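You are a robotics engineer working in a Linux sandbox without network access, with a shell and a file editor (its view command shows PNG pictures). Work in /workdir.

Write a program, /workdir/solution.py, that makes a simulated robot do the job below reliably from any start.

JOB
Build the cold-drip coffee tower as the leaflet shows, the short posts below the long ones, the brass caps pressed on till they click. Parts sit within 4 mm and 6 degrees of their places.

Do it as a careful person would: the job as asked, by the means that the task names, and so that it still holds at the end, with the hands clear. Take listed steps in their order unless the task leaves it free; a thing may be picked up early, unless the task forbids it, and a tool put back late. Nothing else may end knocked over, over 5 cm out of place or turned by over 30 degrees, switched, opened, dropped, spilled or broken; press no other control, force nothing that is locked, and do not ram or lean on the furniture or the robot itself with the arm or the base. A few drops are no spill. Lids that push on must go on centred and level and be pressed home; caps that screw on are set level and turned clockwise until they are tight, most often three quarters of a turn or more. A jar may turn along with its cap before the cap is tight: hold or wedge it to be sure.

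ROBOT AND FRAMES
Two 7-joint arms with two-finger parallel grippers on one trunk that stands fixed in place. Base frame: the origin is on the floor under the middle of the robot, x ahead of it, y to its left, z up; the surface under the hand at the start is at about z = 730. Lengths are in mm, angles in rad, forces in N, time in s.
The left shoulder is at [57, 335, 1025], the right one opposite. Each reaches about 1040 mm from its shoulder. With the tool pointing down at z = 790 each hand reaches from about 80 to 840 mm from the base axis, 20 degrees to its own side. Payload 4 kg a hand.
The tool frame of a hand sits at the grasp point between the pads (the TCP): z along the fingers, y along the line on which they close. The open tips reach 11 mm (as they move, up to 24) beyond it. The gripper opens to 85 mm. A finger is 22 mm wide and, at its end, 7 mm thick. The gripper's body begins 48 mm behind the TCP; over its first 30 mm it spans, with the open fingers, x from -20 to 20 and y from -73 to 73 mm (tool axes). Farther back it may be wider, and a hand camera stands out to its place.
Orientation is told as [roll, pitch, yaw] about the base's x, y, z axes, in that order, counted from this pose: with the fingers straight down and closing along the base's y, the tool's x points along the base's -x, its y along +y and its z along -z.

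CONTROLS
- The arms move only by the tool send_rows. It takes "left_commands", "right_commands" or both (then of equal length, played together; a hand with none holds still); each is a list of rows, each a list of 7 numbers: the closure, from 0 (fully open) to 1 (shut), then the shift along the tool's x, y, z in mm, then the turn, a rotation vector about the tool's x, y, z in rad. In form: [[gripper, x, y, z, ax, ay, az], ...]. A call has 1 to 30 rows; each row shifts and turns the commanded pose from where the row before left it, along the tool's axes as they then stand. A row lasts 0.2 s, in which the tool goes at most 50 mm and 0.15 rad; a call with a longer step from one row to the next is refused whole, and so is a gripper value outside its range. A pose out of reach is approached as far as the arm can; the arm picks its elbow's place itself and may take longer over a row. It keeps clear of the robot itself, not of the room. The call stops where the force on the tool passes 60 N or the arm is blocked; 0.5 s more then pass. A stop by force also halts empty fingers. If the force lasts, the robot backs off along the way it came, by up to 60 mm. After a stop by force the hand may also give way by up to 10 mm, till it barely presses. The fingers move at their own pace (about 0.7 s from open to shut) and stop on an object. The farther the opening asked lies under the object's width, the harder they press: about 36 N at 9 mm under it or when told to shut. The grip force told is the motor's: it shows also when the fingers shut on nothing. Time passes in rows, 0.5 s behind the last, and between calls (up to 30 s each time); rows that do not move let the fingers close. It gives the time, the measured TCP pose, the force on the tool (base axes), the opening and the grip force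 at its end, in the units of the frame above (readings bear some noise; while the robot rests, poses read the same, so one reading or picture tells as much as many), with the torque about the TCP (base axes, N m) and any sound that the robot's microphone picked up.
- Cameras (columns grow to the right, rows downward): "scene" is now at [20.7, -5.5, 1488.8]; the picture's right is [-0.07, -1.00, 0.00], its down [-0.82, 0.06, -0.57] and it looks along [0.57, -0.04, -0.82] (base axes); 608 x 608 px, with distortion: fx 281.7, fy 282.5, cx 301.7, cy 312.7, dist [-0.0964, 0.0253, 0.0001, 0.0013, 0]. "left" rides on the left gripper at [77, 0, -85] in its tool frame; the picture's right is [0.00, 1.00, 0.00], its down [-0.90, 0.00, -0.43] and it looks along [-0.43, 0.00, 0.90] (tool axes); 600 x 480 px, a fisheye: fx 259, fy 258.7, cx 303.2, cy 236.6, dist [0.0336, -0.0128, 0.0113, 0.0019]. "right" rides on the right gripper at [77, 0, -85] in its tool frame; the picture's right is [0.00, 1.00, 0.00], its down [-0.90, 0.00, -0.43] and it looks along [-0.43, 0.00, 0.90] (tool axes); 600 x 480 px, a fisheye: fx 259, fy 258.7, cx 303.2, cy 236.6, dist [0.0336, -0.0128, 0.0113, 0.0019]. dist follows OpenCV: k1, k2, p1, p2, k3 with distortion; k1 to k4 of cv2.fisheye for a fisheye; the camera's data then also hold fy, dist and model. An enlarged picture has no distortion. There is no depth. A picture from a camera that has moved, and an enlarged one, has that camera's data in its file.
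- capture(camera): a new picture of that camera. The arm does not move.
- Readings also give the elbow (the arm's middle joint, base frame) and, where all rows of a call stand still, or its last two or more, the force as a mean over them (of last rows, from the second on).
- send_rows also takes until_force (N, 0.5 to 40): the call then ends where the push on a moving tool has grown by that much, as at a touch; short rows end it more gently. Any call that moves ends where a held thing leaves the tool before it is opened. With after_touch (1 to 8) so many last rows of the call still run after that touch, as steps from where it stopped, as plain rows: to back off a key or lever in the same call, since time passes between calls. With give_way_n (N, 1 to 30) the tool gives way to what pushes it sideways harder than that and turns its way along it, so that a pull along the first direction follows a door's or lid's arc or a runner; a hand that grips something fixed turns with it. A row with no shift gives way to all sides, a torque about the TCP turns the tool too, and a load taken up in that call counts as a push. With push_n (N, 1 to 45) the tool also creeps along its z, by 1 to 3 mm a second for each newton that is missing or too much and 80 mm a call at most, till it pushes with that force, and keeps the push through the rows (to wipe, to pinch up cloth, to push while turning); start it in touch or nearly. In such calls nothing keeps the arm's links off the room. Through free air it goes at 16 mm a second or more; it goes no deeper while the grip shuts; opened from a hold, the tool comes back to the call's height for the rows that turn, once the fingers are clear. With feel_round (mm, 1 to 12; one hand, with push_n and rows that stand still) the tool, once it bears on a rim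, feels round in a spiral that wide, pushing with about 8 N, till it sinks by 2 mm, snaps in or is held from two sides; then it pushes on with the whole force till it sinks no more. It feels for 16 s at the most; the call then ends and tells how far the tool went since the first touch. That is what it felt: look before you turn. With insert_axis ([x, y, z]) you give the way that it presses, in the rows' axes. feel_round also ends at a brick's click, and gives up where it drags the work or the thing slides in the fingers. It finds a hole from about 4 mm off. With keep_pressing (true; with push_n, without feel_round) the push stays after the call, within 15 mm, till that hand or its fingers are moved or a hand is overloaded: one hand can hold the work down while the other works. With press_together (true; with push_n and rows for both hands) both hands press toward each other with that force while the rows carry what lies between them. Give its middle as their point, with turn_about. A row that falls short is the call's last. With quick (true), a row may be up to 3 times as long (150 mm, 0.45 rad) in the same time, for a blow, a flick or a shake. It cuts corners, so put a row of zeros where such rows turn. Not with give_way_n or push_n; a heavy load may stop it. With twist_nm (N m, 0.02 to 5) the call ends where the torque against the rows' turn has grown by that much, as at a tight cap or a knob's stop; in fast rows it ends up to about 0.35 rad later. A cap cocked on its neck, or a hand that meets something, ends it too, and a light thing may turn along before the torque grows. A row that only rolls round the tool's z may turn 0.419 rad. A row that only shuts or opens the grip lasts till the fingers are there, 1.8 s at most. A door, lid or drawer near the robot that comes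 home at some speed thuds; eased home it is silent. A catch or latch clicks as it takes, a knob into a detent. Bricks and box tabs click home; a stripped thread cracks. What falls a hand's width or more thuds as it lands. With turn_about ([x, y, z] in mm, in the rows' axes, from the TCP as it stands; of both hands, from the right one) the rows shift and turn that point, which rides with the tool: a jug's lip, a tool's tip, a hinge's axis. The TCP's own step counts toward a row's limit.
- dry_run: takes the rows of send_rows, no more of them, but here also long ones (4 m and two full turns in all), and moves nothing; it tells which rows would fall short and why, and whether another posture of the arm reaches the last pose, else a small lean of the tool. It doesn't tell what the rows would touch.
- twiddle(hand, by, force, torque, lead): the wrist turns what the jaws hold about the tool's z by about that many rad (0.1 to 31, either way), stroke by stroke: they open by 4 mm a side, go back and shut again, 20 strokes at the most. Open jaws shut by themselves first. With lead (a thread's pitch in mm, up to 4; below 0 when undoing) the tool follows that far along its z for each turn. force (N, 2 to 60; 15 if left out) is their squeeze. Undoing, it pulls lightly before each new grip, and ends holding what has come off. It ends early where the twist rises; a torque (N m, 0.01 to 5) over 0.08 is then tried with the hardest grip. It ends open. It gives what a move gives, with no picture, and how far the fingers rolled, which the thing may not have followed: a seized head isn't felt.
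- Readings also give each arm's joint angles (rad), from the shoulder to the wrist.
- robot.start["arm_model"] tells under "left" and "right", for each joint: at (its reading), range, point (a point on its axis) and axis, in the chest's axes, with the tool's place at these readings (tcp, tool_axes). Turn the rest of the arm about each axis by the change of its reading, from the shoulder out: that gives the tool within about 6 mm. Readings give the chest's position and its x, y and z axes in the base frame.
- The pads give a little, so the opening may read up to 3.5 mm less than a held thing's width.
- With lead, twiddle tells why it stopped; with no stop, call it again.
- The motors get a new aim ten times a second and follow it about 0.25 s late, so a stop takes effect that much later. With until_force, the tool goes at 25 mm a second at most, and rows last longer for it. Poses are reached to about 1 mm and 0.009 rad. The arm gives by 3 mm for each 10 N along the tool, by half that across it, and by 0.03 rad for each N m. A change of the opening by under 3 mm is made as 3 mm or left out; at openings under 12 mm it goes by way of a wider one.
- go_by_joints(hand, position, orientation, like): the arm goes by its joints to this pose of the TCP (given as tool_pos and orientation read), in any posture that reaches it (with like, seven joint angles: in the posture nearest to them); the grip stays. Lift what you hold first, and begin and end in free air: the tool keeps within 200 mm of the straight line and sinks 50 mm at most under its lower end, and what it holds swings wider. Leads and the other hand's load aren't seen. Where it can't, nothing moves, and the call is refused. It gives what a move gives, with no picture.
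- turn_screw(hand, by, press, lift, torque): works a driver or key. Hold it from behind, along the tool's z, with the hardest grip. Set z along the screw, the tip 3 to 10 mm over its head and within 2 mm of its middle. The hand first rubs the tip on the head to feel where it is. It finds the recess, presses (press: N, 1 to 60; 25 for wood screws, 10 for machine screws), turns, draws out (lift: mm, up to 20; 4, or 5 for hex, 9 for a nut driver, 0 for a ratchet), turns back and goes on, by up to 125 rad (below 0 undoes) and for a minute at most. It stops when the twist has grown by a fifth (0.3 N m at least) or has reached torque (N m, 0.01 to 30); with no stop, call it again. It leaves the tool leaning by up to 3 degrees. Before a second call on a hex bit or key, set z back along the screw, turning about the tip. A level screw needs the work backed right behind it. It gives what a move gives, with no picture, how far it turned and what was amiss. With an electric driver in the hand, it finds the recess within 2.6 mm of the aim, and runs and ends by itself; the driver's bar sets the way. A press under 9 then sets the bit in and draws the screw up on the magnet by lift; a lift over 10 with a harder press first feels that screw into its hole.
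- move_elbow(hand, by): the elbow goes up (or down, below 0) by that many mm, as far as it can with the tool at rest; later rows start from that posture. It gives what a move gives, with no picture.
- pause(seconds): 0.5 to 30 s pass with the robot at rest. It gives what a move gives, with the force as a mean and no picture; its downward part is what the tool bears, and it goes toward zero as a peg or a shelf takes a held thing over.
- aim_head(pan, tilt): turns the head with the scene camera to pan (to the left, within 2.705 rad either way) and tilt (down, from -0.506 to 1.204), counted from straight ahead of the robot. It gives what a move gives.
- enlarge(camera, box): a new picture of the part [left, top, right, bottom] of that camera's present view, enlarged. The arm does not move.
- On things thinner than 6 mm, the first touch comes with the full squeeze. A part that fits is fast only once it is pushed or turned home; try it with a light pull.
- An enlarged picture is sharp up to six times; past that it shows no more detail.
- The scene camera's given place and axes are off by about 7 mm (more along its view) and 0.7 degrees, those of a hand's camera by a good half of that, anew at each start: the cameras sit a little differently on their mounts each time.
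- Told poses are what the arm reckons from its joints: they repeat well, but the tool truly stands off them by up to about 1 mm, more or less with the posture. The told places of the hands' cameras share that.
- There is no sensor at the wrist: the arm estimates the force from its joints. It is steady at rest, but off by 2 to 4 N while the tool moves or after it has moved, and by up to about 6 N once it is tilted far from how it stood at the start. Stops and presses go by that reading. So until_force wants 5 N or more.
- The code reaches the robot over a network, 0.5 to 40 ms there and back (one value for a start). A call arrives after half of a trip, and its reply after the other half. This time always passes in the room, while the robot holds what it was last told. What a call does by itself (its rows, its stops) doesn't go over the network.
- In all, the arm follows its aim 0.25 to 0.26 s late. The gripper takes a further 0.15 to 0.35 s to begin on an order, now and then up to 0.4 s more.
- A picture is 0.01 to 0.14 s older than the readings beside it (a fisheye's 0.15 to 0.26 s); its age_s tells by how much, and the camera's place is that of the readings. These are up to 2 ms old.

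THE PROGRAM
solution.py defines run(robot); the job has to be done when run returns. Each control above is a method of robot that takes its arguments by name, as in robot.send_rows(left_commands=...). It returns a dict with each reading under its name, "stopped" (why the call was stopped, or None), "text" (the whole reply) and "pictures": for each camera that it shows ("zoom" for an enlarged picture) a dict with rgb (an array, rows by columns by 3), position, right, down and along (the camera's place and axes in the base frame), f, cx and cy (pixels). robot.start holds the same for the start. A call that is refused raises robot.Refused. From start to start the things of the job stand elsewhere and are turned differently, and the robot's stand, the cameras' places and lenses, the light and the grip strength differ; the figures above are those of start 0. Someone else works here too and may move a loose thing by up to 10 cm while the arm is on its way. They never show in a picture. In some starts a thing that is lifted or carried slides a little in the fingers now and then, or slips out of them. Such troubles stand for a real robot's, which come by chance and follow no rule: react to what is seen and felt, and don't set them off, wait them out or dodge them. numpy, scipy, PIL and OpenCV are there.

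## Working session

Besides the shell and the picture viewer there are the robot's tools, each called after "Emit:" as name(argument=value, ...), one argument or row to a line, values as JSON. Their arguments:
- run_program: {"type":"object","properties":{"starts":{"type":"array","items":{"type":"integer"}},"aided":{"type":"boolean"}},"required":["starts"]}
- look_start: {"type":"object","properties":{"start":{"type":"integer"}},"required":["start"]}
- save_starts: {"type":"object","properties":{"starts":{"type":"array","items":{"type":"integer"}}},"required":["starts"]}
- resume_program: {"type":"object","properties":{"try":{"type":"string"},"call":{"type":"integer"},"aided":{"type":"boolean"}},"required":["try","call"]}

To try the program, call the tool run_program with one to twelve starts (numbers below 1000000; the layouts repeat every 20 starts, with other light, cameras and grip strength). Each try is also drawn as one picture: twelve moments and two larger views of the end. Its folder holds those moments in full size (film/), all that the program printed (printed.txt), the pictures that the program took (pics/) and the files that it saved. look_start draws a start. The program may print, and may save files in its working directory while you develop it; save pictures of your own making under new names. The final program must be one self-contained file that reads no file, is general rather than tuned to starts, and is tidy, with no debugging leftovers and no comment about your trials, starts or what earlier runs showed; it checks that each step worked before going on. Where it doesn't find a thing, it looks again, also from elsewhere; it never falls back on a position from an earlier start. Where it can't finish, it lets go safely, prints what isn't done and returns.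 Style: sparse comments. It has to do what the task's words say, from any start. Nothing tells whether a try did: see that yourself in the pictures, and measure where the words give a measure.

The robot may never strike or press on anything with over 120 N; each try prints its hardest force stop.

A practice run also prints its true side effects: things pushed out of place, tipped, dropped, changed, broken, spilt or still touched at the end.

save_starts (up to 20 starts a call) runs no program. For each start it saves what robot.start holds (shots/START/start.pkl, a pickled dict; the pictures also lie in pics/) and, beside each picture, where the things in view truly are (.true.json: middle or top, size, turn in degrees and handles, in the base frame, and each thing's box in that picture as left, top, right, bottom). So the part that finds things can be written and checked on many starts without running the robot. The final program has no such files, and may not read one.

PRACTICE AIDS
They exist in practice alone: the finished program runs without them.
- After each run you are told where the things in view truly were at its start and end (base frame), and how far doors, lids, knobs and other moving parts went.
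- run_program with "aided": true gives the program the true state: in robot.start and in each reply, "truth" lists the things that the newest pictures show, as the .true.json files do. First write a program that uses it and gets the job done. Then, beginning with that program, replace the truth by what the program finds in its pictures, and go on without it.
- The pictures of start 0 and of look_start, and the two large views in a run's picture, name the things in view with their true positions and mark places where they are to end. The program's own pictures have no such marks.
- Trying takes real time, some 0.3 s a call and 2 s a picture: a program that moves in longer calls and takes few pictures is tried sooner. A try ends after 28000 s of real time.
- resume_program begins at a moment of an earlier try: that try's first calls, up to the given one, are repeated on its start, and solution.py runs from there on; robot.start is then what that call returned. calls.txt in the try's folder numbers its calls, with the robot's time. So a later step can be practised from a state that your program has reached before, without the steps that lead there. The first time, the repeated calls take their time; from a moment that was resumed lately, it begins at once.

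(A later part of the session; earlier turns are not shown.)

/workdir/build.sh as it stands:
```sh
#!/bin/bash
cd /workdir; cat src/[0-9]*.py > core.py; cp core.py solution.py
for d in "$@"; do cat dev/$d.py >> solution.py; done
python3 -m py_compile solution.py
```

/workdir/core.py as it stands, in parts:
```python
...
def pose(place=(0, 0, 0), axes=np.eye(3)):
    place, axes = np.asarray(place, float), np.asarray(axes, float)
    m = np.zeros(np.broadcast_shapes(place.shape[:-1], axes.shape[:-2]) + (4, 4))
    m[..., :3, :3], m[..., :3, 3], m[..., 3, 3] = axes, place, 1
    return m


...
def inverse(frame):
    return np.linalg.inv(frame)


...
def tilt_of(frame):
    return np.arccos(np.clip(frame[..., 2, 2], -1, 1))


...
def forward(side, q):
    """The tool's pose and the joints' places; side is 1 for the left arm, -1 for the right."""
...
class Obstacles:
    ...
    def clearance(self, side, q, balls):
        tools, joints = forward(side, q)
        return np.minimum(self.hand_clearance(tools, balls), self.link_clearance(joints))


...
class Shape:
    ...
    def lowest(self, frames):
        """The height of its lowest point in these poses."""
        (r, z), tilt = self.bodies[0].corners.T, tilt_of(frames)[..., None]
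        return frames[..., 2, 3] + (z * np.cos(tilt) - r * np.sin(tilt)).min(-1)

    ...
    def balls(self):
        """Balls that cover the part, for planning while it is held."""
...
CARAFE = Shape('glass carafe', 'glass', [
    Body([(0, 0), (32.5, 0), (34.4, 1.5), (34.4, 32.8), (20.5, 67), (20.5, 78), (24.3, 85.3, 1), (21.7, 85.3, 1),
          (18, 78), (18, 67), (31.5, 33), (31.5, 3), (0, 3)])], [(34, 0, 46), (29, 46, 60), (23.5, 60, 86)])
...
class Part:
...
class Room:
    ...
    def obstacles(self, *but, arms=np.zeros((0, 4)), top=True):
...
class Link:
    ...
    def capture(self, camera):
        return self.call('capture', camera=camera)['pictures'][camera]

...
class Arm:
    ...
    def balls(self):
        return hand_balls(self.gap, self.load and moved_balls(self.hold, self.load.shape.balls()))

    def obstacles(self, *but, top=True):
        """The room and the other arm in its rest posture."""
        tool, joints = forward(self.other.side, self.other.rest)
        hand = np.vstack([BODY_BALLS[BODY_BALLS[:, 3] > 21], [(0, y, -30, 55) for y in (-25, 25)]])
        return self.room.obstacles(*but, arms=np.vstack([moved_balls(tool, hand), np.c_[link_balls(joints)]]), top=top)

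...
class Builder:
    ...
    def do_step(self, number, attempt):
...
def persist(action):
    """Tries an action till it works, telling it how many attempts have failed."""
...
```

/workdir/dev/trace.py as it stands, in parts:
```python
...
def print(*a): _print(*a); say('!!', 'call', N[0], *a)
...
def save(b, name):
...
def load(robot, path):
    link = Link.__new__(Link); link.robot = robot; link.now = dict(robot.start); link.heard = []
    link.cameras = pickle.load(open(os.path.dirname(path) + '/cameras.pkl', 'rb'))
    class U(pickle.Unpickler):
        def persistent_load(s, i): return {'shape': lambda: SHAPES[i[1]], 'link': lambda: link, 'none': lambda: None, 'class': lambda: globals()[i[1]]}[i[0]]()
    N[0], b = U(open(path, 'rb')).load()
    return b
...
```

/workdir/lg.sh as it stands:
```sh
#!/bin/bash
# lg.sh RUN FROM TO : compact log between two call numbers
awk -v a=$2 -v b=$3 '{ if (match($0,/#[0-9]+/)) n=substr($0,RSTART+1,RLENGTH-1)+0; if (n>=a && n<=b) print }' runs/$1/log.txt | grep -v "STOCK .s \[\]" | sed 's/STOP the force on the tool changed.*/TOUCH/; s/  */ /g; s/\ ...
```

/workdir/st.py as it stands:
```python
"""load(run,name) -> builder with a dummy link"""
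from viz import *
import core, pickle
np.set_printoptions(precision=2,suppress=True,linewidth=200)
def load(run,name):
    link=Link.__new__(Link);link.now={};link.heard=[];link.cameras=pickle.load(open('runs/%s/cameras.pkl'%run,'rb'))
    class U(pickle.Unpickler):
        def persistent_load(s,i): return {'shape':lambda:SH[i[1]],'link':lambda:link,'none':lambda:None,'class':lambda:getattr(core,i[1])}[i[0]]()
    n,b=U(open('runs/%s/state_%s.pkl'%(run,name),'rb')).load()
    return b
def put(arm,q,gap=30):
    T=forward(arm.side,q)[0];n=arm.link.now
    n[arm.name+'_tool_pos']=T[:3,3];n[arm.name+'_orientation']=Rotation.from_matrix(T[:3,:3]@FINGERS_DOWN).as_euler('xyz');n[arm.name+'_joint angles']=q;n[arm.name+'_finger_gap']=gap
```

View /workdir/my/a.png

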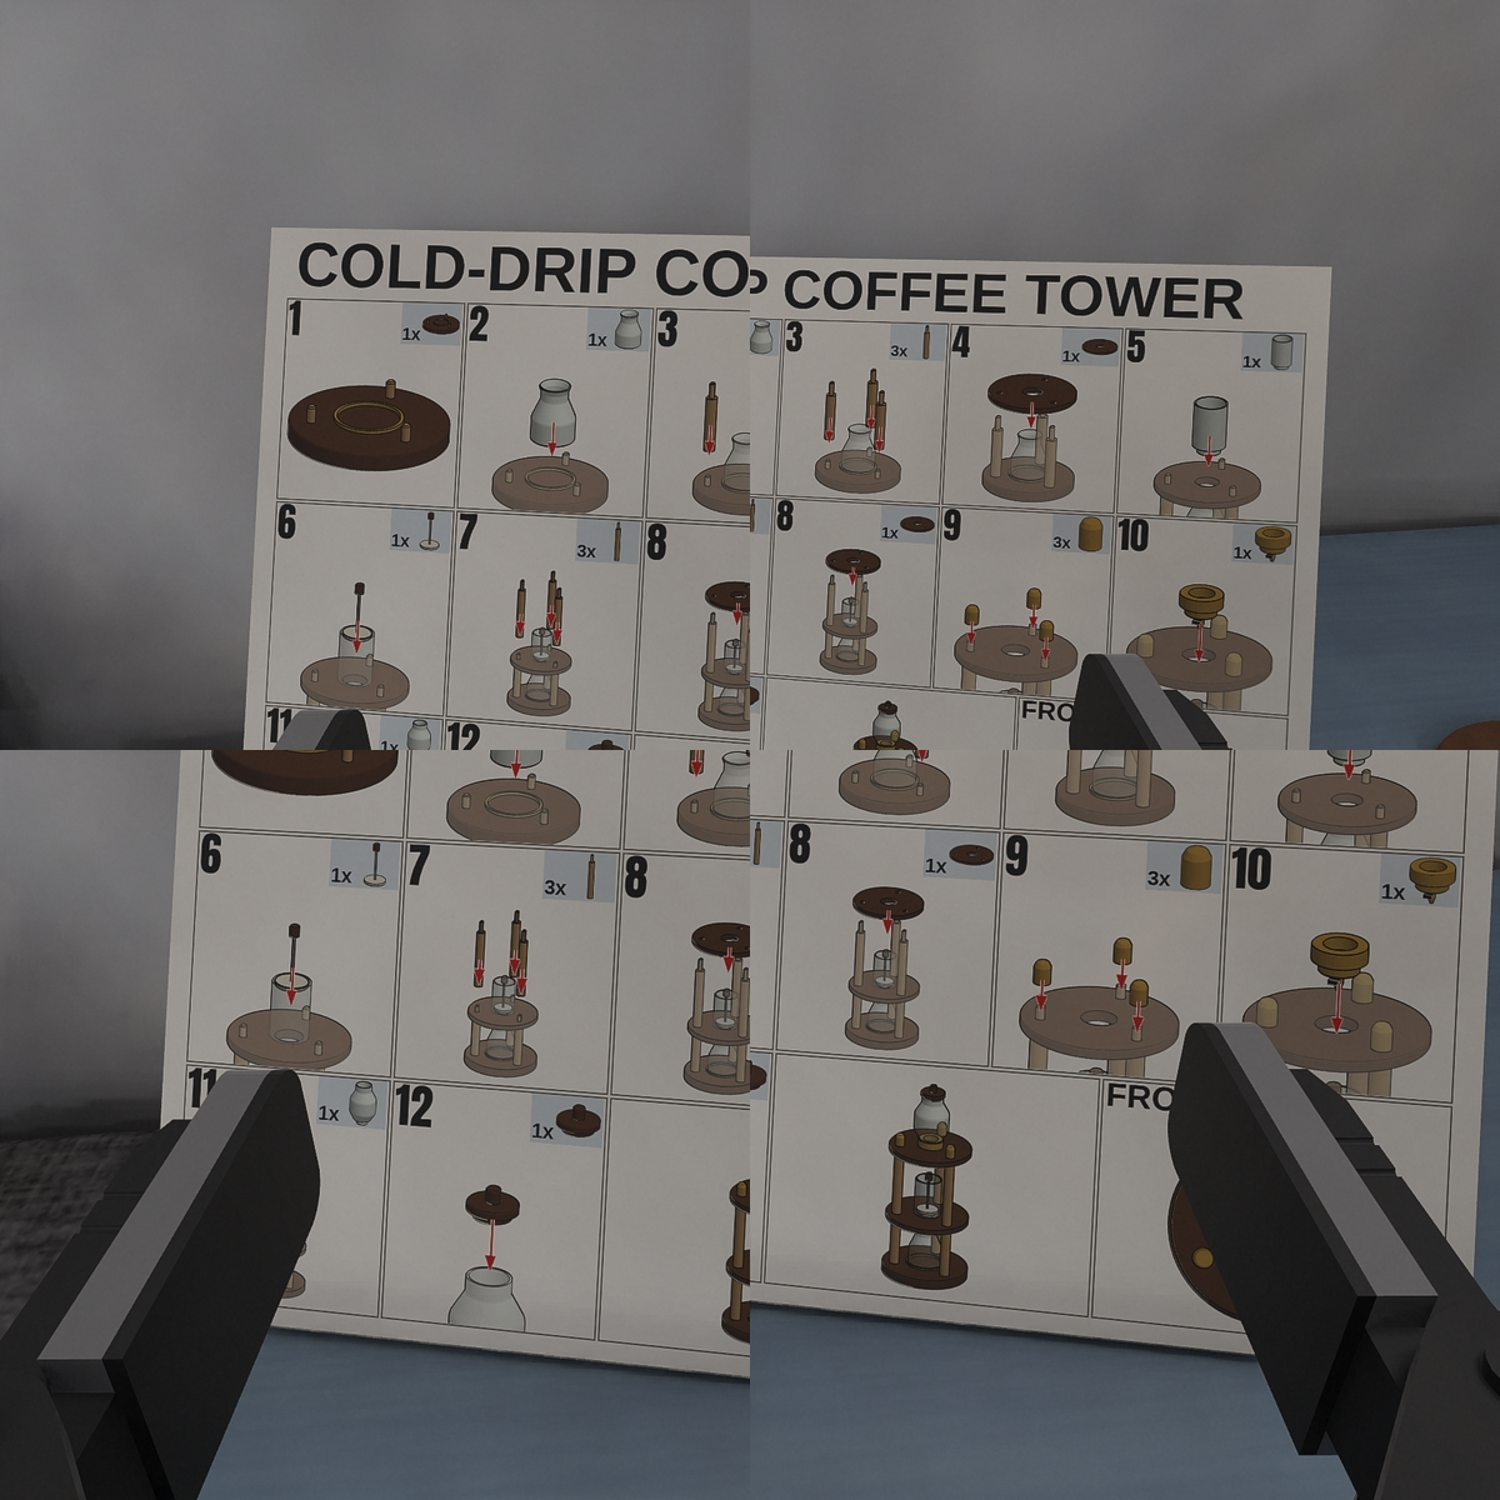

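```bash
cd /workdir && ls runs/032_start130/pics | grep png | sed -n 25,70p | tr '\n' ' '; head -8 runs/032_start130/calls.txt; cat runs/032_start130/pics/0[67]*.json | head -c 700
```

```text
040_scene.png 041_zoom.png 042_zoom.png 043_zoom.png 044_zoom.png 045_zoom.png 046_zoom.png 047_zoom.png 048_zoom.png 051_zoom.png 052_zoom.png 053_zoom.png 056_zoom.png 057_zoom.png 060_zoom.png 061_zoom.png 064_zoom.png 065_zoom.png 068_zoom.png 069_zoom.png 070_zoom.png 078_zoom.png 080_zoom.png 083_zoom.png 086_zoom.png 093_zoom.png 095_zoom.png 097_zoom.png 099_zoom.png 1002_zoom.png 1006_zoom.png 1011_zoom.png 1014_zoom.png 1017_zoom.png 1019_zoom.png 1021_zoom.png 1024_zoom.png 1028_zoom.png 1035_zoom.png 1037_zoom.png 1040_zoom.png 1042_zoom.png 1044_zoom.png 1047_zoom.png 104_zoom.png 1051_zoom.png 1 5.3 s go_by_joints
2 9.7 s go_by_joints
3 10.9 s aim_head
4 11.4 s capture
5 11.7 s enlarge
6 11.7 s enlarge
7 11.7 s enlarge
8 11.8 s enlarge
{"position": [584.5, -52.3, 993.7], "right": [0.8949, 0.3369, 0.2927], "down": [0.1996, -0.8887, 0.4128], "along": [0.3992, -0.311, -0.8625], "f": 679.0, "cx": 344.4, "cy": 453.1, "age_s": 0.173}{"position": [584.5, -52.2, 993.8], "right": [0.8949, 0.3368, 0.2928], "down": [0.1995, -0.8887, 0.4127], "along": [0.3993, -0.311, -0.8625], "f": 829.0, "cx": 552.8, "cy": -117.6, "age_s": 0.163}{"position": [638.8, -196.8, 994.2], "right": [-0.893, -0.3392, -0.2957], "down": [-0.4396, 0.7985, 0.4113], "along": [0.0967, 0.4973, -0.8622], "f": 679.0, "cx": 256.6, "cy": 451.8, "age_s": 0.159}{"position": [638.7, -196.8, 994.2], "right": [-0.893, -0.3393, -0.2957], "down": [-0.4396, 0.7985, 0.4112], "a
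```

```bash
cd /workdir && cat > pm.py <<'E'
"""pm.py RUN cols size call call ... : montage of a run's own pictures (by call number) with camera places"""
import sys,glob,json,os
from PIL import Image,ImageDraw
def files(run):
    fs=sorted([f for f in glob.glob('runs/%s/pics/*.png'%run) if not os.path.basename(f).startswith('000')],key=lambda f:int(os.path.basename(f).split('_')[0]))
    calls=[int(l.split()[0]) for l in open('runs/%s/calls.txt'%run) if l.split()[-1] in('enlarge','capture')]
    return dict(zip(calls,fs))
if __name__=='__main__':
    run,cols,size=sys.argv[1],int(sys.argv[2]),int(sys.argv[3]);ims=[];F=files(run)
    ns=[k for a in sys.argv[4:] for k in ([n for n in F if int(a.split('-')[0])<=n<=int(a.split('-')[1])] if '-' in a else [int(a)])]
    for n in ns:
        f=F[n];d=json.load(open(f[:-3]+'json'))
        im=Image.open(f).convert('RGB');im=im.resize((size,size*im.size[1]//im.size[0]));ImageDraw.Draw(im).text((4,4),'%s %s'%(n,[round(v) for v in d['position']]),fill=(255,255,0),font_size=16);ims.append(im)
    m=Image.new('RGB',(cols*size,size*((len(ims)+cols-1)//cols)))
    for k,i in enumerate(ims): m.paste(i,(k%cols*size,k//cols*size))
    m.save('my/a.png')
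E
python3 pm.py 032_start130 4 420 55 63 68 70 75 77 79 81 85 92 97 108
```

```text
(no output)
```

View /workdir/my/a.png

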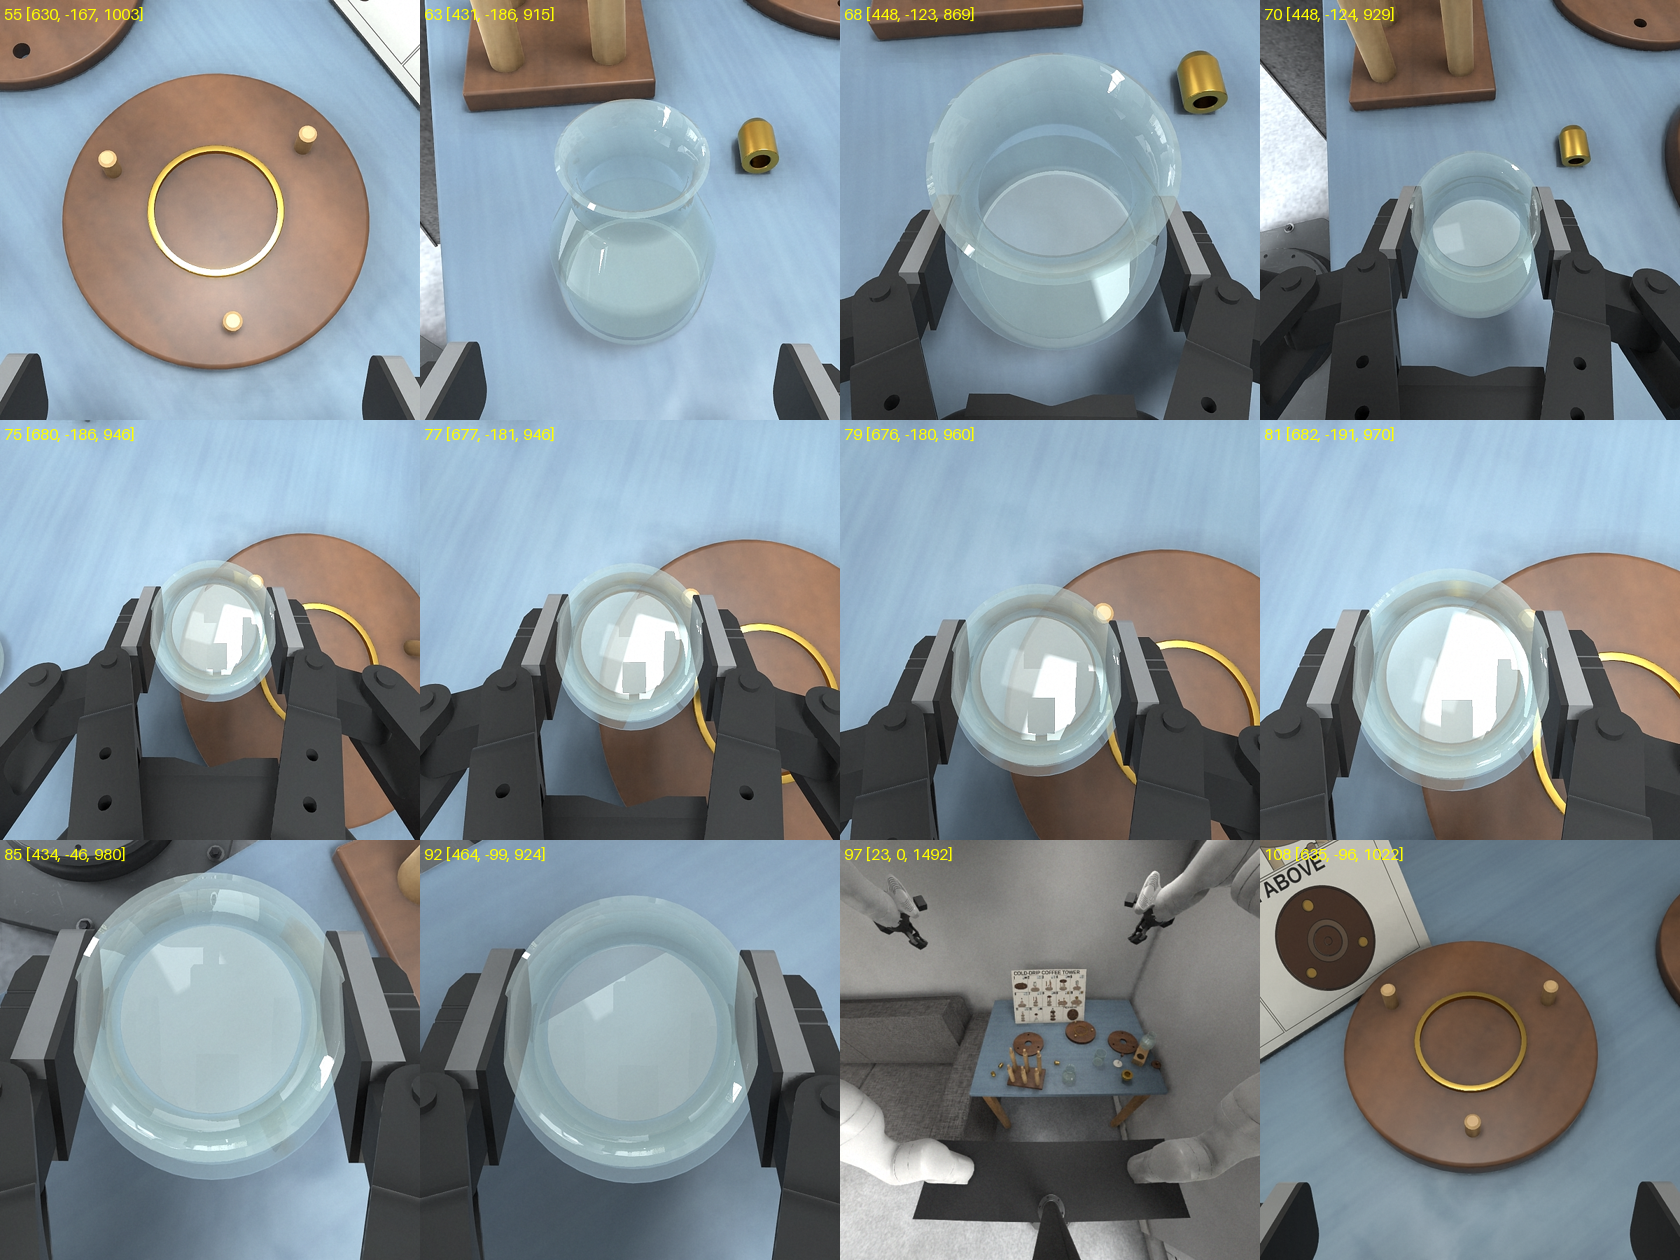

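```bash
cd /workdir && cat > dev/first.py <<'E'


# ================= practice: only the first step, with postures logged and a picture after each move
_jump = Arm.jump
def jump(self, tool, like, splits=4):
    q = self.q
    try: return _jump(self, tool, like, splits)
    finally:
        say('     Q', q.round(3).tolist(), '->', like.round(3).tolist(), 'got', self.q.round(3).tolist())
        if self.load: self.link.capture('scene')
Arm.jump = jump
def build(self):
    persist(self.get_ready); self.do_step(0, 0)
Builder.build = build
Builder.stand_clear = lambda self: None
E
./build.sh trace first
```

```text
(no output)
```

Emit:
run_program(
  starts=[130],
  aided=true,
)

```text
start 130: the program ran to its end; ended at 198 s after 94 calls; force stops 0; side effects: none; picture: runs/033_start130/film.png
truly, at the start (base frame, mm): tower base middle [682.0, -99.0, 749.0], turned -87.0 degrees; glass carafe middle [458.0, -93.0, 773.0], turned 69.0 degrees; short post middle [439.0, 175.0, 808.0], turned -99.0 degrees; short post middle [430.0, 115.0, 808.0], turned -99.0 degrees; short post middle [420.0, 56.0, 808.0], turned -99.0 degrees; round shelf middle [670.0, 116.0, 736.0], turned -87.0 degrees; long post middle [498.0, 165.0, 828.0], turned -99.0 degrees; long post middle [489.0, 106.0, 828.0], turned -99.0 degrees; long post middle [480.0, 47.0, 828.0], turned -99.0 degrees; round shelf middle [687.0, -337.0, 736.0], turned -89.0 degrees; glass cylinder middle [543.0, -248.0, 775.0], turned -60.0 degrees; coffee filter middle [536.0, -354.0, 772.0], turned 48.0 degrees; drip valve middle [446.0, -367.0, 754.0], turned 18.0 degrees; water flask middle [637.0, -465.0, 811.0], turned -90.0 degrees; flask stopper middle [523.0, -555.0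, 745.0], turned -22.0 degrees; brass cap middle [527.0, 246.0, 739.0], turned 153.0 degrees
truly, at the end (base frame, mm): tower base middle [682.0, -99.0, 749.0], turned -87.0 degrees; glass carafe middle [682.0, -100.0, 793.0], turned 66.0 degrees; short post middle [439.0, 175.0, 808.0], turned -99.0 degrees; short post middle [430.0, 115.0, 808.0], turned -99.0 degrees; short post middle [420.0, 56.0, 808.0], turned -99.0 degrees; round shelf middle [670.0, 116.0, 736.0], turned -87.0 degrees; long post middle [498.0, 165.0, 828.0], turned -99.0 degrees; long post middle [489.0, 106.0, 828.0], turned -99.0 degrees; long post middle [480.0, 47.0, 828.0], turned -99.0 degrees; round shelf middle [687.0, -337.0, 736.0], turned -89.0 degrees; glass cylinder middle [543.0, -248.0, 775.0], turned -60.0 degrees; coffee filter middle [536.0, -354.0, 772.0], turned 48.0 degrees; drip valve middle [446.0, -367.0, 754.0], turned 18.0 degrees; water flask middle [637.0, -465.0, 811.0], turned -90.0 degrees; flask stopper middle [523.0, -555.0, 745.0], turned -22.0 degrees; brass cap middle [527.0, 246.0, 739.0], turned 153.0 degrees
The tower is built.
```

```bash
cd /workdir; ./lg.sh 033_start130 54 100 260; echo; sed -n 54,76p runs/032_start130/calls.txt | tr '\n' ';'; echo; sed -n 54,82p runs/033_start130/calls.txt | tr '\n' ';'
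```

```text
 #54 r joints at [625.7 -175 889.1] F [-4 -1 0] gap 85.0 g0 
 Q [0.367, 0.632, 0.028, 1.454, -0.033, 0.754, -1.534] -> [0.0, 0.622, -0.0, 1.775, -1.05, 0.61, 1.812] got [0.009, 0.623, 0.012, 1.773, -1.052, 0.616, 1.808]
 settle 55 tower base [678.5 -101.3 719.2] moved [1.3 -0.8 -10.8] rot [-0.2 0 0 ] 0.97 ERR [-3.5 -2.2 -17.8] tilt 0/0
 settle 56 round shelf [681.5 -338.7 720.6] moved [1.1 -0.7 -9.4] rot [-0.3 0 -0.1] 0.73 ERR [-5.5 -1.7 -9.4] tilt 0/0
 settle 57 round shelf [668.6 114 719.3] moved [1.4 -0.8 -10.7] rot [0 -0.1 0 ] 0.97 ERR [-1.4 -2 -10.7] tilt 0/0
CAL [1.9 -4 -10 ] [0 -0.2 -0.3] err 0.12 12 [('tower base', array([680.1, -99.7]), 3.1), ('round shelf', array([684.9, -337.4]), 0.7), ('round shelf', array([668.8, 115.5]), 3.5)]
STATE 0 call 57 real 145
PLAN glass carafe [457 -93 730] right cost 7.0 w68 lean 55 head 75 2s
 #58 r joints at [629 -298.7 862.4] F [-3 -1 -1] gap 85.0 g0 
 Q [0.009, 0.623, 0.012, 1.773, -1.052, 0.616, 1.808] -> [-0.026, 0.576, -0.021, 1.87, -0.448, 0.254, 1.402] got [-0.038, 0.576, -0.037, 1.871, -0.419, 0.248, 1.379]
 #59 r joints at [672.6 -329.7 912.2] F [-4 0 -2] gap 85.0 g0 
 Q [-0.038, 0.576, -0.037, 1.871, -0.419, 0.248, 1.379] -> [-0.062, 0.529, -0.054, 1.967, 0.157, -0.108, 0.997] got [-0.059, 0.529, -0.051, 1.963, 0.166, -0.099, 0.986]
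 #60 r joints at [437.6 -23.6 902.3] F [-3 -1 -2] gap 85.0 g0 
 Q [-0.059, 0.529, -0.051, 1.963, 0.166, -0.099, 0.986] -> [0.053, 0.561, -0.217, 2.3, 1.233, -0.716, 0.214] got [0.023, 0.565, -0.258, 2.3, 1.225, -0.693, 0.22]
 #61 r joints at [438.4 -162 803.5] F [-3 0 -2] gap 85.0 g0 
 Q [0.023, 0.565, -0.258, 2.3, 1.225, -0.693, 0.22] -> [-0.243, 0.872, -0.0, 2.269, 1.553, -0.96, -0.002] got [-0.271, 0.874, -0.035, 2.269, 1.555, -0.934, 0.002]
 #62 r rows1 [0 0 0] at [438.4 -161.9 803.5] F [-3 0 -2] gap 82.2 g0 
 locate 63 glass carafe [456.4 -93.1 730 ] moved [-0.6 -0.1 0 ] rot [0 0 0] 0.61 ERR [-1.6 -0.1 0 ] tilt 0/0
 #64 r rows4 [-0.2 -0.6 54.8] at [449.2 -118.4 771.8] F [-3 -1 -2] gap 82.2 g0 
 settle 65 glass carafe [456.3 -93.5 730 ] moved [-0.1 -0.3 0 ] rot [0 0 0] 0.55 ERR [-1.7 -0.5 0 ] tilt 0/0
 #66 r rows5 [-0.2 0 24.7] [8] at [455.2 -98.9 757.9] F [-5 0 -2] gap 82.2 g0 
 #67 r rows1 [0 0 0] at [455.1 -98.8 757.9] F [-5 0 -2] gap 67.5 g43 
 settle 68 glass carafe [455.7 -93.4 730 ] moved [-0.6 0 0 ] rot [0.1 0 0 ] 0.54 ERR [-1.3 -0.5 0 ] tilt 0/0
 #69 r rows8 [49.1 0 -34.4] at [455 -99 817.9] F [-3 -1 -3] gap 67.5 g43 
 hold 70 glass carafe [455.6 -93.9 790.1] moved [0 0 0] rot [0 0 0] 0.54 0.53 0.53 0.53 ERR [-1.3 -1 0.1] tilt 0/0
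 #71 r joints at [624.6 -94.6 900.4] F [-6 0 -2] gap 67.5 g42 
 Q [-0.138, 0.836, -0.126, 2.246, 1.4, -0.857, -0.054] -> [-0.148, 0.787, -0.223, 1.991, 1.175, -0.798, 0.16] got [-0.138, 0.784, -0.209, 1.988, 1.18, -0.805, 0.152]
 #73 r joints at [736.3 -243.6 835.1] F [-5 0 -2] gap 67.5 g42 
 Q [-0.138, 0.784, -0.209, 1.988, 1.18, -0.805, 0.152] -> [-0.049, 0.796, -0.18, 1.73, 0.29, -0.084, 0.804] got [-0.042, 0.794, -0.169, 1.731, 0.358, -0.089, 0.735]
 #75 r joints at [672 -118.5 851.6] F [-3 -1 -3] gap 67.5 g43 
 Q [-0.042, 0.794, -0.169, 1.731, 0.358, -0.089, 0.735] -> [0.049, 0.805, -0.137, 1.469, -0.595, 0.63, 1.448] got [0.058, 0.803, -0.126, 1.471, -0.602, 0.628, 1.449]
 #77 r joints at [688.4 -89 843.9] F [-4 0 -3] gap 66.1 g38 
 Q [0.058, 0.803, -0.126, 1.471, -0.602, 0.628, 1.449] -> [-0.014, 1.014, -0.0, 1.359, -1.229, 1.02, 2.216] got [-0.033, 1.016, -0.033, 1.36, -1.211, 1.005, 2.217]
 SLID 79 glass carafe [689.6 -81 815.4] moved [0.7 2.6 -0.2] rot [0.1 -0.1 0 ] 0.22 0.29 0.57 0.57 ERR [-0.5 -0.3 -0.6] tilt 0/0
 #80 r joints at [678.9 -89.2 804.1] F [-3 -1 -3] gap 66.1 g37 
 Q [-0.033, 1.016, -0.033, 1.36, -1.211, 1.005, 2.217] -> [-0.013, 1.069, -0.0, 1.395, -1.282, 0.99, 2.316] got [-0.044, 1.072, -0.056, 1.393, -1.239, 0.955, 2.304]
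 hold 82 glass carafe [680.1 -81.5 776.1] moved [0 0 0] rot [0 0 0] 0.57 0.57 0.58 0.59 ERR [-1 -0.4 -0.9] tilt 1/0
 settle 82 tower base [680.4 -100.6 730 ] moved [0.3 -0.9 0 ] rot [0 0 0] 0.73 ERR [-1.6 -1.6 -7 ] tilt 0/0
 #83 r rows2 [-10.9 4.2 -15.4] at [679 -108.5 804.1] F [-4 1 -4] gap 66.1 g38 
 #84 r joints at [679 -108.7 790 ] F [-3 -1 -3] gap 66.1 g37 
 Q [-0.063, 1.07, -0.028, 1.391, -1.237, 0.993, 2.316] -> [-0.063, 1.07, -0.028, 1.391, -1.237, 0.993, 2.316] got [-0.066, 1.098, -0.037, 1.386, -1.244, 0.981, 2.339]
 hold 86 glass carafe [679.7 -100.4 762 ] moved [0 0 0] rot [0 0 0] 0.58 0.58 0.59 0.58 ERR [-1.4 -1.3 -1 ] tilt 1/0
 #87 r joints at [679.7 -108 786.2] F [-3 0 -3] gap 66.1 g37 
 Q [-0.066, 1.098, -0.037, 1.386, -1.244, 0.981, 2.339] -> [-0.066, 1.098, -0.037, 1.386, -1.244, 0.981, 2.339] got [-0.066, 1.107, -0.037, 1.381, -1.244, 0.979, 2.342]
 #89 r rows4 [-11.4 0 8.1] [12] at [680.1 -108.5 777.8] F [-7 -2 6] gap 66.1 g38 
 #90 r rows1 [4.7 0.8 -3.3] at [680 -108.4 777.7] F [-5 -1 -2] gap 66.1 g37 
 hold 91 glass carafe [681.4 -100.5 749.5] moved [0 0 0] rot [0 0 0] 0.56 0.56 0.57 0.57 ERR [-0.8 -0.9 -0.5] tilt 0/1
 #92 r rows1 [0 0 0] at [680 -108.5 777.7] F [-5 -1 -2] gap 82.2 g0 
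 SEATED glass carafe left -0.3 off nominal [0.3 -0.9]
 #93 r rows7 [0 0 -60] at [670 -157.4 812.4] F [-2 0 -2] gap 82.2 g0 
 TRUE new place #94 glass carafe [682 -100 793] tilt 0 from nearest 225
 fit 94 glass carafe [680.8 -100.5 750 ] moved [0.5 0.1 0 ] rot [0 0 0] 0.70 ERR [-1.2 -0.5 0 ] tilt 0/0
!! call 94 The tower is built.
END real 255 clock 197.2 {'go_by_joints': [24.0, 101.0], 'aim_head': [2.0, 1.0], 'capture': [9.0, 7.0], 'enlarge': [49.0, 43.0], 'send_rows': [10.0, 17.0]}

54 128.6 s go_by_joints;55 129.1 s enlarge;56 130.1 s enlarge;57 130.5 s enlarge;58 150.5 s go_by_joints;59 152.8 s go_by_joints;60 156.6 s go_by_joints;61 158.4 s go_by_joints;62 159.6 s send_rows;63 160.1 s enlarge;64 161.8 s send_rows;65 162.4 s enlarge;66 164.4 s send_rows;67 166.2 s send_rows;68 166.7 s enlarge;69 169.4 s send_rows;70 169.9 s enlarge;71 183.5 s go_by_joints;72 187.4 s go_by_joints;73 190.3 s go_by_joints;74 193.9 s go_by_joints;75 194.4 s enlarge;76 196.4 s go_by_joints;
54 121.6 s go_by_joints;55 122.2 s enlarge;56 123.0 s enlarge;57 123.5 s enlarge;58 139.8 s go_by_joints;59 142.1 s go_by_joints;60 145.9 s go_by_joints;61 147.7 s go_by_joints;62 148.9 s send_rows;63 149.5 s enlarge;64 151.4 s send_rows;65 151.9 s enlarge;66 154.0 s send_rows;67 155.8 s send_rows;68 156.4 s enlarge;69 158.8 s send_rows;70 159.3 s enlarge;71 170.8 s go_by_joints;72 170.8 s capture;73 174.7 s go_by_joints;74 174.7 s capture;75 178.3 s go_by_joints;76 178.3 s capture;77 181.4 s go_by_joints;78 181.4 s capture;79 182.0 s enlarge;80 184.3 s go_by_joints;81 184.3 s capture;82 184.9 s enlarge;
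```

View /workdir/runs/032_start130/film/02_194s.png

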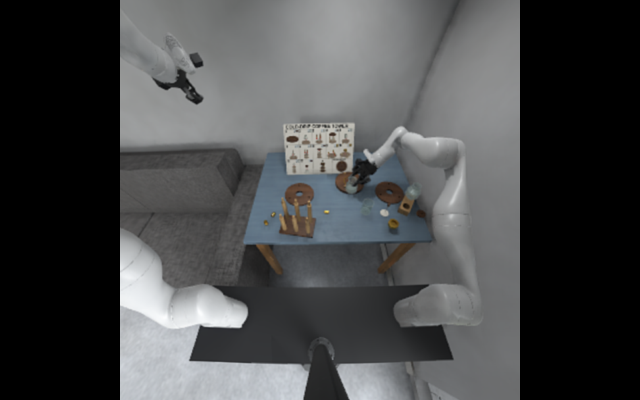

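```bash
cd /workdir && cat > dev/peek.py <<'E'
def run(robot):
    s = robot.start
    for h in ('right',):
        print({k: s[h + '_' + k] for k in ('tool_pos', 'orientation', 'joint angles', 'finger_gap', 'ft_force')}, s['clock'], s['stopped'])
    print([l for l in s['text'].split('\n') if ':' not in l or 'heard' in l or 'joints' in l])
    r = robot.capture(camera='scene'); robot.capture(camera='right')
    t = r['truth']; t = t['things'] if isinstance(t, dict) else t
    print([(o['name'], o['centre'], o.get('tilt')) for o in t if o['name'] in ('tower base', 'glass carafe', 'round shelf')])
E
cp dev/peek.py solution.py
```

```text
(no output)
```

Emit:
resume_program(
  try="032_start130",
  call=71,
  aided=true,
)

```text
start 130: the program ran to its end; ended at 184 s after 2 calls; force stops 0; side effects: drip carafe is still touched; picture: runs/034_start130/film.png
truly, at the start (base frame, mm): tower base middle [682.0, -99.0, 749.0], turned -87.0 degrees; glass carafe middle [458.0, -93.0, 773.0], turned 69.0 degrees; short post middle [439.0, 175.0, 808.0], turned -99.0 degrees; short post middle [430.0, 115.0, 808.0], turned -99.0 degrees; short post middle [420.0, 56.0, 808.0], turned -99.0 degrees; round shelf middle [670.0, 116.0, 736.0], turned -87.0 degrees; long post middle [498.0, 165.0, 828.0], turned -99.0 degrees; long post middle [489.0, 106.0, 828.0], turned -99.0 degrees; long post middle [480.0, 47.0, 828.0], turned -99.0 degrees; round shelf middle [687.0, -337.0, 736.0], turned -89.0 degrees; glass cylinder middle [543.0, -248.0, 775.0], turned -60.0 degrees; coffee filter middle [536.0, -354.0, 772.0], turned 48.0 degrees; drip valve middle [446.0, -367.0, 754.0], turned 18.0 degrees; water flask middle [637.0, -465.0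, 811.0], turned -90.0 degrees; flask stopper middle [523.0, -555.0, 745.0], turned -22.0 degrees; brass cap middle [527.0, 246.0, 739.0], turned 153.0 degrees
truly, at the end (base frame, mm): tower base middle [683.0, -99.0, 749.0], turned -87.0 degrees; glass carafe middle [598.0, -130.0, 807.0], turned 60.0 degrees; short post middle [439.0, 175.0, 808.0], turned -99.0 degrees; short post middle [430.0, 115.0, 808.0], turned -99.0 degrees; short post middle [420.0, 56.0, 808.0], turned -99.0 degrees; round shelf middle [670.0, 116.0, 736.0], turned -87.0 degrees; long post middle [498.0, 165.0, 828.0], turned -99.0 degrees; long post middle [489.0, 106.0, 828.0], turned -99.0 degrees; long post middle [480.0, 47.0, 828.0], turned -99.0 degrees; round shelf middle [687.0, -337.0, 736.0], turned -89.0 degrees; glass cylinder middle [543.0, -248.0, 775.0], turned -60.0 degrees; coffee filter middle [536.0, -354.0, 772.0], turned 48.0 degrees; drip valve middle [446.0, -367.0, 754.0], turned 18.0 degrees; water flask middle [637.0, -465.0, 811.0], turned -90.0 degrees; flask stopper middle [523.0, -555.0, 745.0], turned -22.0 degrees; brass cap middle [527.0, 246.0, 739.0], turned 153.0 degrees
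{'tool_pos': [581.5, -125.4, 840.8], 'orientation': [0.538, 0.576, -1.431], 'joint angles': [-0.003, 0.686, -0.141, 2.058, 1.21, -0.464, 0.164], 'finger_gap': 46.5, 'ft_force': [-3.9, -1.1, -3.8]} 183.5 None
[]
[('tower base', [683.0, -99.0, 749.0], 0), ('glass carafe', [598.0, -130.0, 807.0], 31), ('round shelf', [670.0, 116.0, 736.0], 0), ('round shelf', [687.0, -337.0, 736.0], 0)]
```

Emit:
resume_program(
  try="032_start130",
  call=72,
  aided=true,
)

```text
start 130: the program ran to its end; ended at 187 s after 2 calls; force stops 0; side effects: drip carafe is still touched; picture: runs/035_start130/film.png
truly, at the start (base frame, mm): tower base middle [682.0, -99.0, 749.0], turned -87.0 degrees; glass carafe middle [458.0, -93.0, 773.0], turned 69.0 degrees; short post middle [439.0, 175.0, 808.0], turned -99.0 degrees; short post middle [430.0, 115.0, 808.0], turned -99.0 degrees; short post middle [420.0, 56.0, 808.0], turned -99.0 degrees; round shelf middle [670.0, 116.0, 736.0], turned -87.0 degrees; long post middle [498.0, 165.0, 828.0], turned -99.0 degrees; long post middle [489.0, 106.0, 828.0], turned -99.0 degrees; long post middle [480.0, 47.0, 828.0], turned -99.0 degrees; round shelf middle [687.0, -337.0, 736.0], turned -89.0 degrees; glass cylinder middle [543.0, -248.0, 775.0], turned -60.0 degrees; coffee filter middle [536.0, -354.0, 772.0], turned 48.0 degrees; drip valve middle [446.0, -367.0, 754.0], turned 18.0 degrees; water flask middle [637.0, -465.0, 811.0], turned -90.0 degrees; flask stopper middle [523.0, -555.0, 745.0], turned -22.0 degrees; brass cap middle [527.0, 246.0, 739.0], turned 153.0 degrees
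truly, at the end (base frame, mm): tower base middle [755.0, -256.0, 749.0], turned -60.0 degrees; glass carafe middle [729.0, -304.0, 806.0], turned 45.0 degrees; short post middle [439.0, 175.0, 808.0], turned -99.0 degrees; short post middle [430.0, 115.0, 808.0], turned -99.0 degrees; short post middle [420.0, 56.0, 808.0], turned -99.0 degrees; round shelf middle [670.0, 116.0, 736.0], turned -87.0 degrees; long post middle [498.0, 165.0, 828.0], turned -99.0 degrees; long post middle [489.0, 106.0, 828.0], turned -99.0 degrees; long post middle [480.0, 47.0, 828.0], turned -99.0 degrees; round shelf middle [683.0, -413.0, 736.0], turned -100.0 degrees; glass cylinder middle [543.0, -248.0, 775.0], turned -60.0 degrees; coffee filter middle [536.0, -354.0, 772.0], turned 48.0 degrees; drip valve middle [446.0, -367.0, 754.0], turned 18.0 degrees; water flask middle [621.0, -507.0, 811.0], turned -120.0 degrees; flask stopper middle [523.0, -555.0, 745.0], turned -22.0 degrees; brass cap middle [527.0, 246.0, 739.0], turned 153.0 degrees
{'tool_pos': [716.2, -284.3, 835.7], 'orientation': [0.534, 0.134, -1.803], 'joint angles': [0.038, 0.752, -0.086, 1.655, 0.522, 0.215, 0.737], 'finger_gap': 46.9, 'ft_force': [-4.6, 4.6, 6.0]} 187.4 None
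[]
[('tower base', [754.0, -256.0, 749.0], 0), ('glass carafe', [729.0, -304.0, 806.0], 41), ('round shelf', [670.0, 116.0, 736.0], 0), ('round shelf', [683.0, -413.0, 736.0], 0)]
```

Emit:
resume_program(
  try="032_start130",
  call=73,
  aided=true,
)

```text
start 130: the program ran to its end; ended at 190 s after 2 calls; force stops 0; side effects: drip carafe is still touched; picture: runs/036_start130/film.png
truly, at the start (base frame, mm): tower base middle [682.0, -99.0, 749.0], turned -87.0 degrees; glass carafe middle [458.0, -93.0, 773.0], turned 69.0 degrees; short post middle [439.0, 175.0, 808.0], turned -99.0 degrees; short post middle [430.0, 115.0, 808.0], turned -99.0 degrees; short post middle [420.0, 56.0, 808.0], turned -99.0 degrees; round shelf middle [670.0, 116.0, 736.0], turned -87.0 degrees; long post middle [498.0, 165.0, 828.0], turned -99.0 degrees; long post middle [489.0, 106.0, 828.0], turned -99.0 degrees; long post middle [480.0, 47.0, 828.0], turned -99.0 degrees; round shelf middle [687.0, -337.0, 736.0], turned -89.0 degrees; glass cylinder middle [543.0, -248.0, 775.0], turned -60.0 degrees; coffee filter middle [536.0, -354.0, 772.0], turned 48.0 degrees; drip valve middle [446.0, -367.0, 754.0], turned 18.0 degrees; water flask middle [637.0, -465.0, 811.0], turned -90.0 degrees; flask stopper middle [523.0, -555.0, 745.0], turned -22.0 degrees; brass cap middle [527.0, 246.0, 739.0], turned 153.0 degrees
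truly, at the end (base frame, mm): tower base middle [756.0, -261.0, 749.0], turned -61.0 degrees; glass carafe middle [681.0, -240.0, 814.0], turned 57.0 degrees; short post middle [439.0, 175.0, 808.0], turned -99.0 degrees; short post middle [430.0, 115.0, 808.0], turned -99.0 degrees; short post middle [420.0, 56.0, 808.0], turned -99.0 degrees; round shelf middle [670.0, 116.0, 736.0], turned -87.0 degrees; long post middle [498.0, 165.0, 828.0], turned -99.0 degrees; long post middle [489.0, 106.0, 828.0], turned -99.0 degrees; long post middle [480.0, 47.0, 828.0], turned -99.0 degrees; round shelf middle [682.0, -418.0, 736.0], turned -101.0 degrees; glass cylinder middle [543.0, -248.0, 775.0], turned -60.0 degrees; coffee filter middle [536.0, -354.0, 772.0], turned 48.0 degrees; drip valve middle [446.0, -367.0, 754.0], turned 18.0 degrees; water flask middle [618.0, -510.0, 811.0], turned -123.0 degrees; flask stopper middle [523.0, -555.0, 745.0], turned -22.0 degrees; brass cap middle [527.0, 246.0, 739.0], turned 153.0 degrees
{'tool_pos': [681.8, -226.1, 848.8], 'orientation': [0.072, 0.209, -1.827], 'joint angles': [0.035, 0.841, -0.086, 1.248, -0.138, 0.918, 1.295], 'finger_gap': 46.9, 'ft_force': [-2.7, -0.4, -1.8]} 190.3 None
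[]
[('tower base', [756.0, -261.0, 749.0], 0), ('glass carafe', [681.0, -240.0, 814.0], 26), ('round shelf', [670.0, 116.0, 736.0], 0), ('round shelf', [682.0, -418.0, 736.0], 0)]
```

```bash
cd /workdir && ./build.sh
cat > t46.py <<'E'
from st import *
import pm,json
b=load('033_start130','0');room=b.room;arm=b.arms[1]
F=pm.files('032_start130')
def told(n):
    d=json.load(open(F[n][:-3]+'json'));return pose(d['position'],Rotation.from_matrix(np.array([d[k] for k in('right','down','along')]).T).as_matrix())
T70=told(70)@inverse(arm.mount);print('tool70',T70[:3,3],T70[:3,2])
car=[p for p in room.parts if p.shape is CARAFE][0]
hold=inverse(T70)@pose([457,-93,790]);print('hold',hold[:3,3],hold[:3,2])
arm.load,arm.hold=car,hold;car.held=True;put(arm,arm.rest,46.5)
Q=np.array([[-0.003,0.686,-0.141,2.058,1.21,-0.464,0.164],[0.038,0.752,-0.086,1.655,0.522,0.215,0.737],[0.035,0.841,-0.086,1.248,-0.138,0.918,1.295]])
obs=arm.obstacles();balls=arm.balls()
for a,c in zip(Q,Q[1:]):
    for q in np.linspace(a,c,9):
        T=forward(-1,q)[0];P=Part(CARAFE,T@hold)
        print(q,T[:3,3],'carafe',P.middle,'tilt %.0f low %.0f'%(np.degrees(tilt_of(P.frame)),CARAFE.lowest(P.frame)),'clear %.1f'%obs.clearance(-1,q[None],balls)[0])
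    print()
for n in (75,77,79,81): print(n,(told(n)@inverse(arm.mount))[:3,3])
E
python3 t46.py
```

```text
tool70 [454.66 -99.43 817.53] [ 0.21  0.79 -0.58]
hold [-18.6    0.56  21.41] [ 0.82  0.   -0.58]
[-0.    0.69 -0.14  2.06  1.21 -0.46  0.16] [ 581.2  -125.65  840.34] carafe [ 578.38 -113.76  852.04] tilt 31 low 798 clear 46.4
[ 0.    0.69 -0.13  2.01  1.12 -0.38  0.24] [ 613.75 -149.71  837.74] carafe [ 611.23 -136.84  848.44] tilt 35 low 795 clear 42.4
[ 0.01  0.7  -0.13  1.96  1.04 -0.29  0.31] [ 641.55 -174.09  836.4 ] carafe [ 639.54 -160.38  846.11] tilt 39 low 792 clear 28.5
[ 0.01  0.71 -0.12  1.91  0.95 -0.21  0.38] [ 664.57 -197.97  835.89] carafe [ 663.22 -183.56  844.66] tilt 43 low 791 clear 30.8
[ 0.02  0.72 -0.11  1.86  0.87 -0.12  0.45] [ 682.95 -220.56  835.87] carafe [ 682.35 -205.61  843.77] tilt 46 low 790 clear 36.0
[ 0.02  0.73 -0.11  1.81  0.78 -0.04  0.52] [ 696.92 -241.11  836.05] carafe [ 697.14 -225.75  843.16] tilt 48 low 790 clear 43.7
[ 0.03  0.74 -0.1   1.76  0.69  0.05  0.59] [ 706.87 -258.94  836.24] carafe [ 707.9  -243.31  842.66] tilt 51 low 790 clear 52.0
[ 0.03  0.74 -0.09  1.71  0.61  0.13  0.67] [ 713.25 -273.47  836.34] carafe [ 715.07 -257.7   842.18] tilt 52 low 790 clear 51.9
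[ 0.04  0.75 -0.09  1.66  0.52  0.21  0.74] [ 716.57 -284.25  836.35] carafe [ 719.11 -268.41  841.73] tilt 53 low 789 clear 51.6

[ 0.04  0.75 -0.09  1.66  0.52  0.21  0.74] [ 716.57 -284.25  836.35] carafe [ 719.11 -268.41  841.73] tilt 53 low 789 clear 51.6
[ 0.04  0.76 -0.09  1.6   0.44  0.3   0.81] [ 716.41 -291.09  834.48] carafe [ 719.61 -275.26  839.53] tilt 53 low 787 clear 49.3
[ 0.04  0.77 -0.09  1.55  0.36  0.39  0.88] [ 714.18 -293.69  832.85] carafe [ 717.93 -277.92  837.71] tilt 53 low 785 clear 47.4
[ 0.04  0.79 -0.09  1.5   0.27  0.48  0.95] [ 710.39 -291.97  831.79] carafe [ 714.57 -276.29  836.59] tilt 53 low 784 clear 46.1
[ 0.04  0.8  -0.09  1.45  0.19  0.57  1.02] [ 705.53 -286.    831.7 ] carafe [ 709.99 -270.43  836.59] tilt 52 low 784 clear 46.0
[ 0.04  0.81 -0.09  1.4   0.11  0.65  1.09] [ 699.98 -275.99  833.  ] carafe [ 704.61 -260.54  838.12] tilt 50 low 785 clear 47.4
[ 0.04  0.82 -0.09  1.35  0.03  0.74  1.16] [ 694.07 -262.27  836.13] carafe [ 698.73 -246.97  841.64] tilt 48 low 788 clear 50.8
[ 0.04  0.83 -0.09  1.3  -0.06  0.83  1.23] [ 688.05 -245.31  841.51] carafe [ 692.6  -230.18  847.57] tilt 46 low 794 clear 57.8
[ 0.04  0.84 -0.09  1.25 -0.14  0.92  1.29] [ 682.06 -225.66  849.52] carafe [ 686.37 -210.77  856.29] tilt 43 low 802 clear 58.2

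75 [ 686.4  -186.73  832.18]
77 [ 679.83 -180.2   831.55]
79 [ 679.96 -183.84  845.65]
81 [ 680.77 -186.02  856.14]
```

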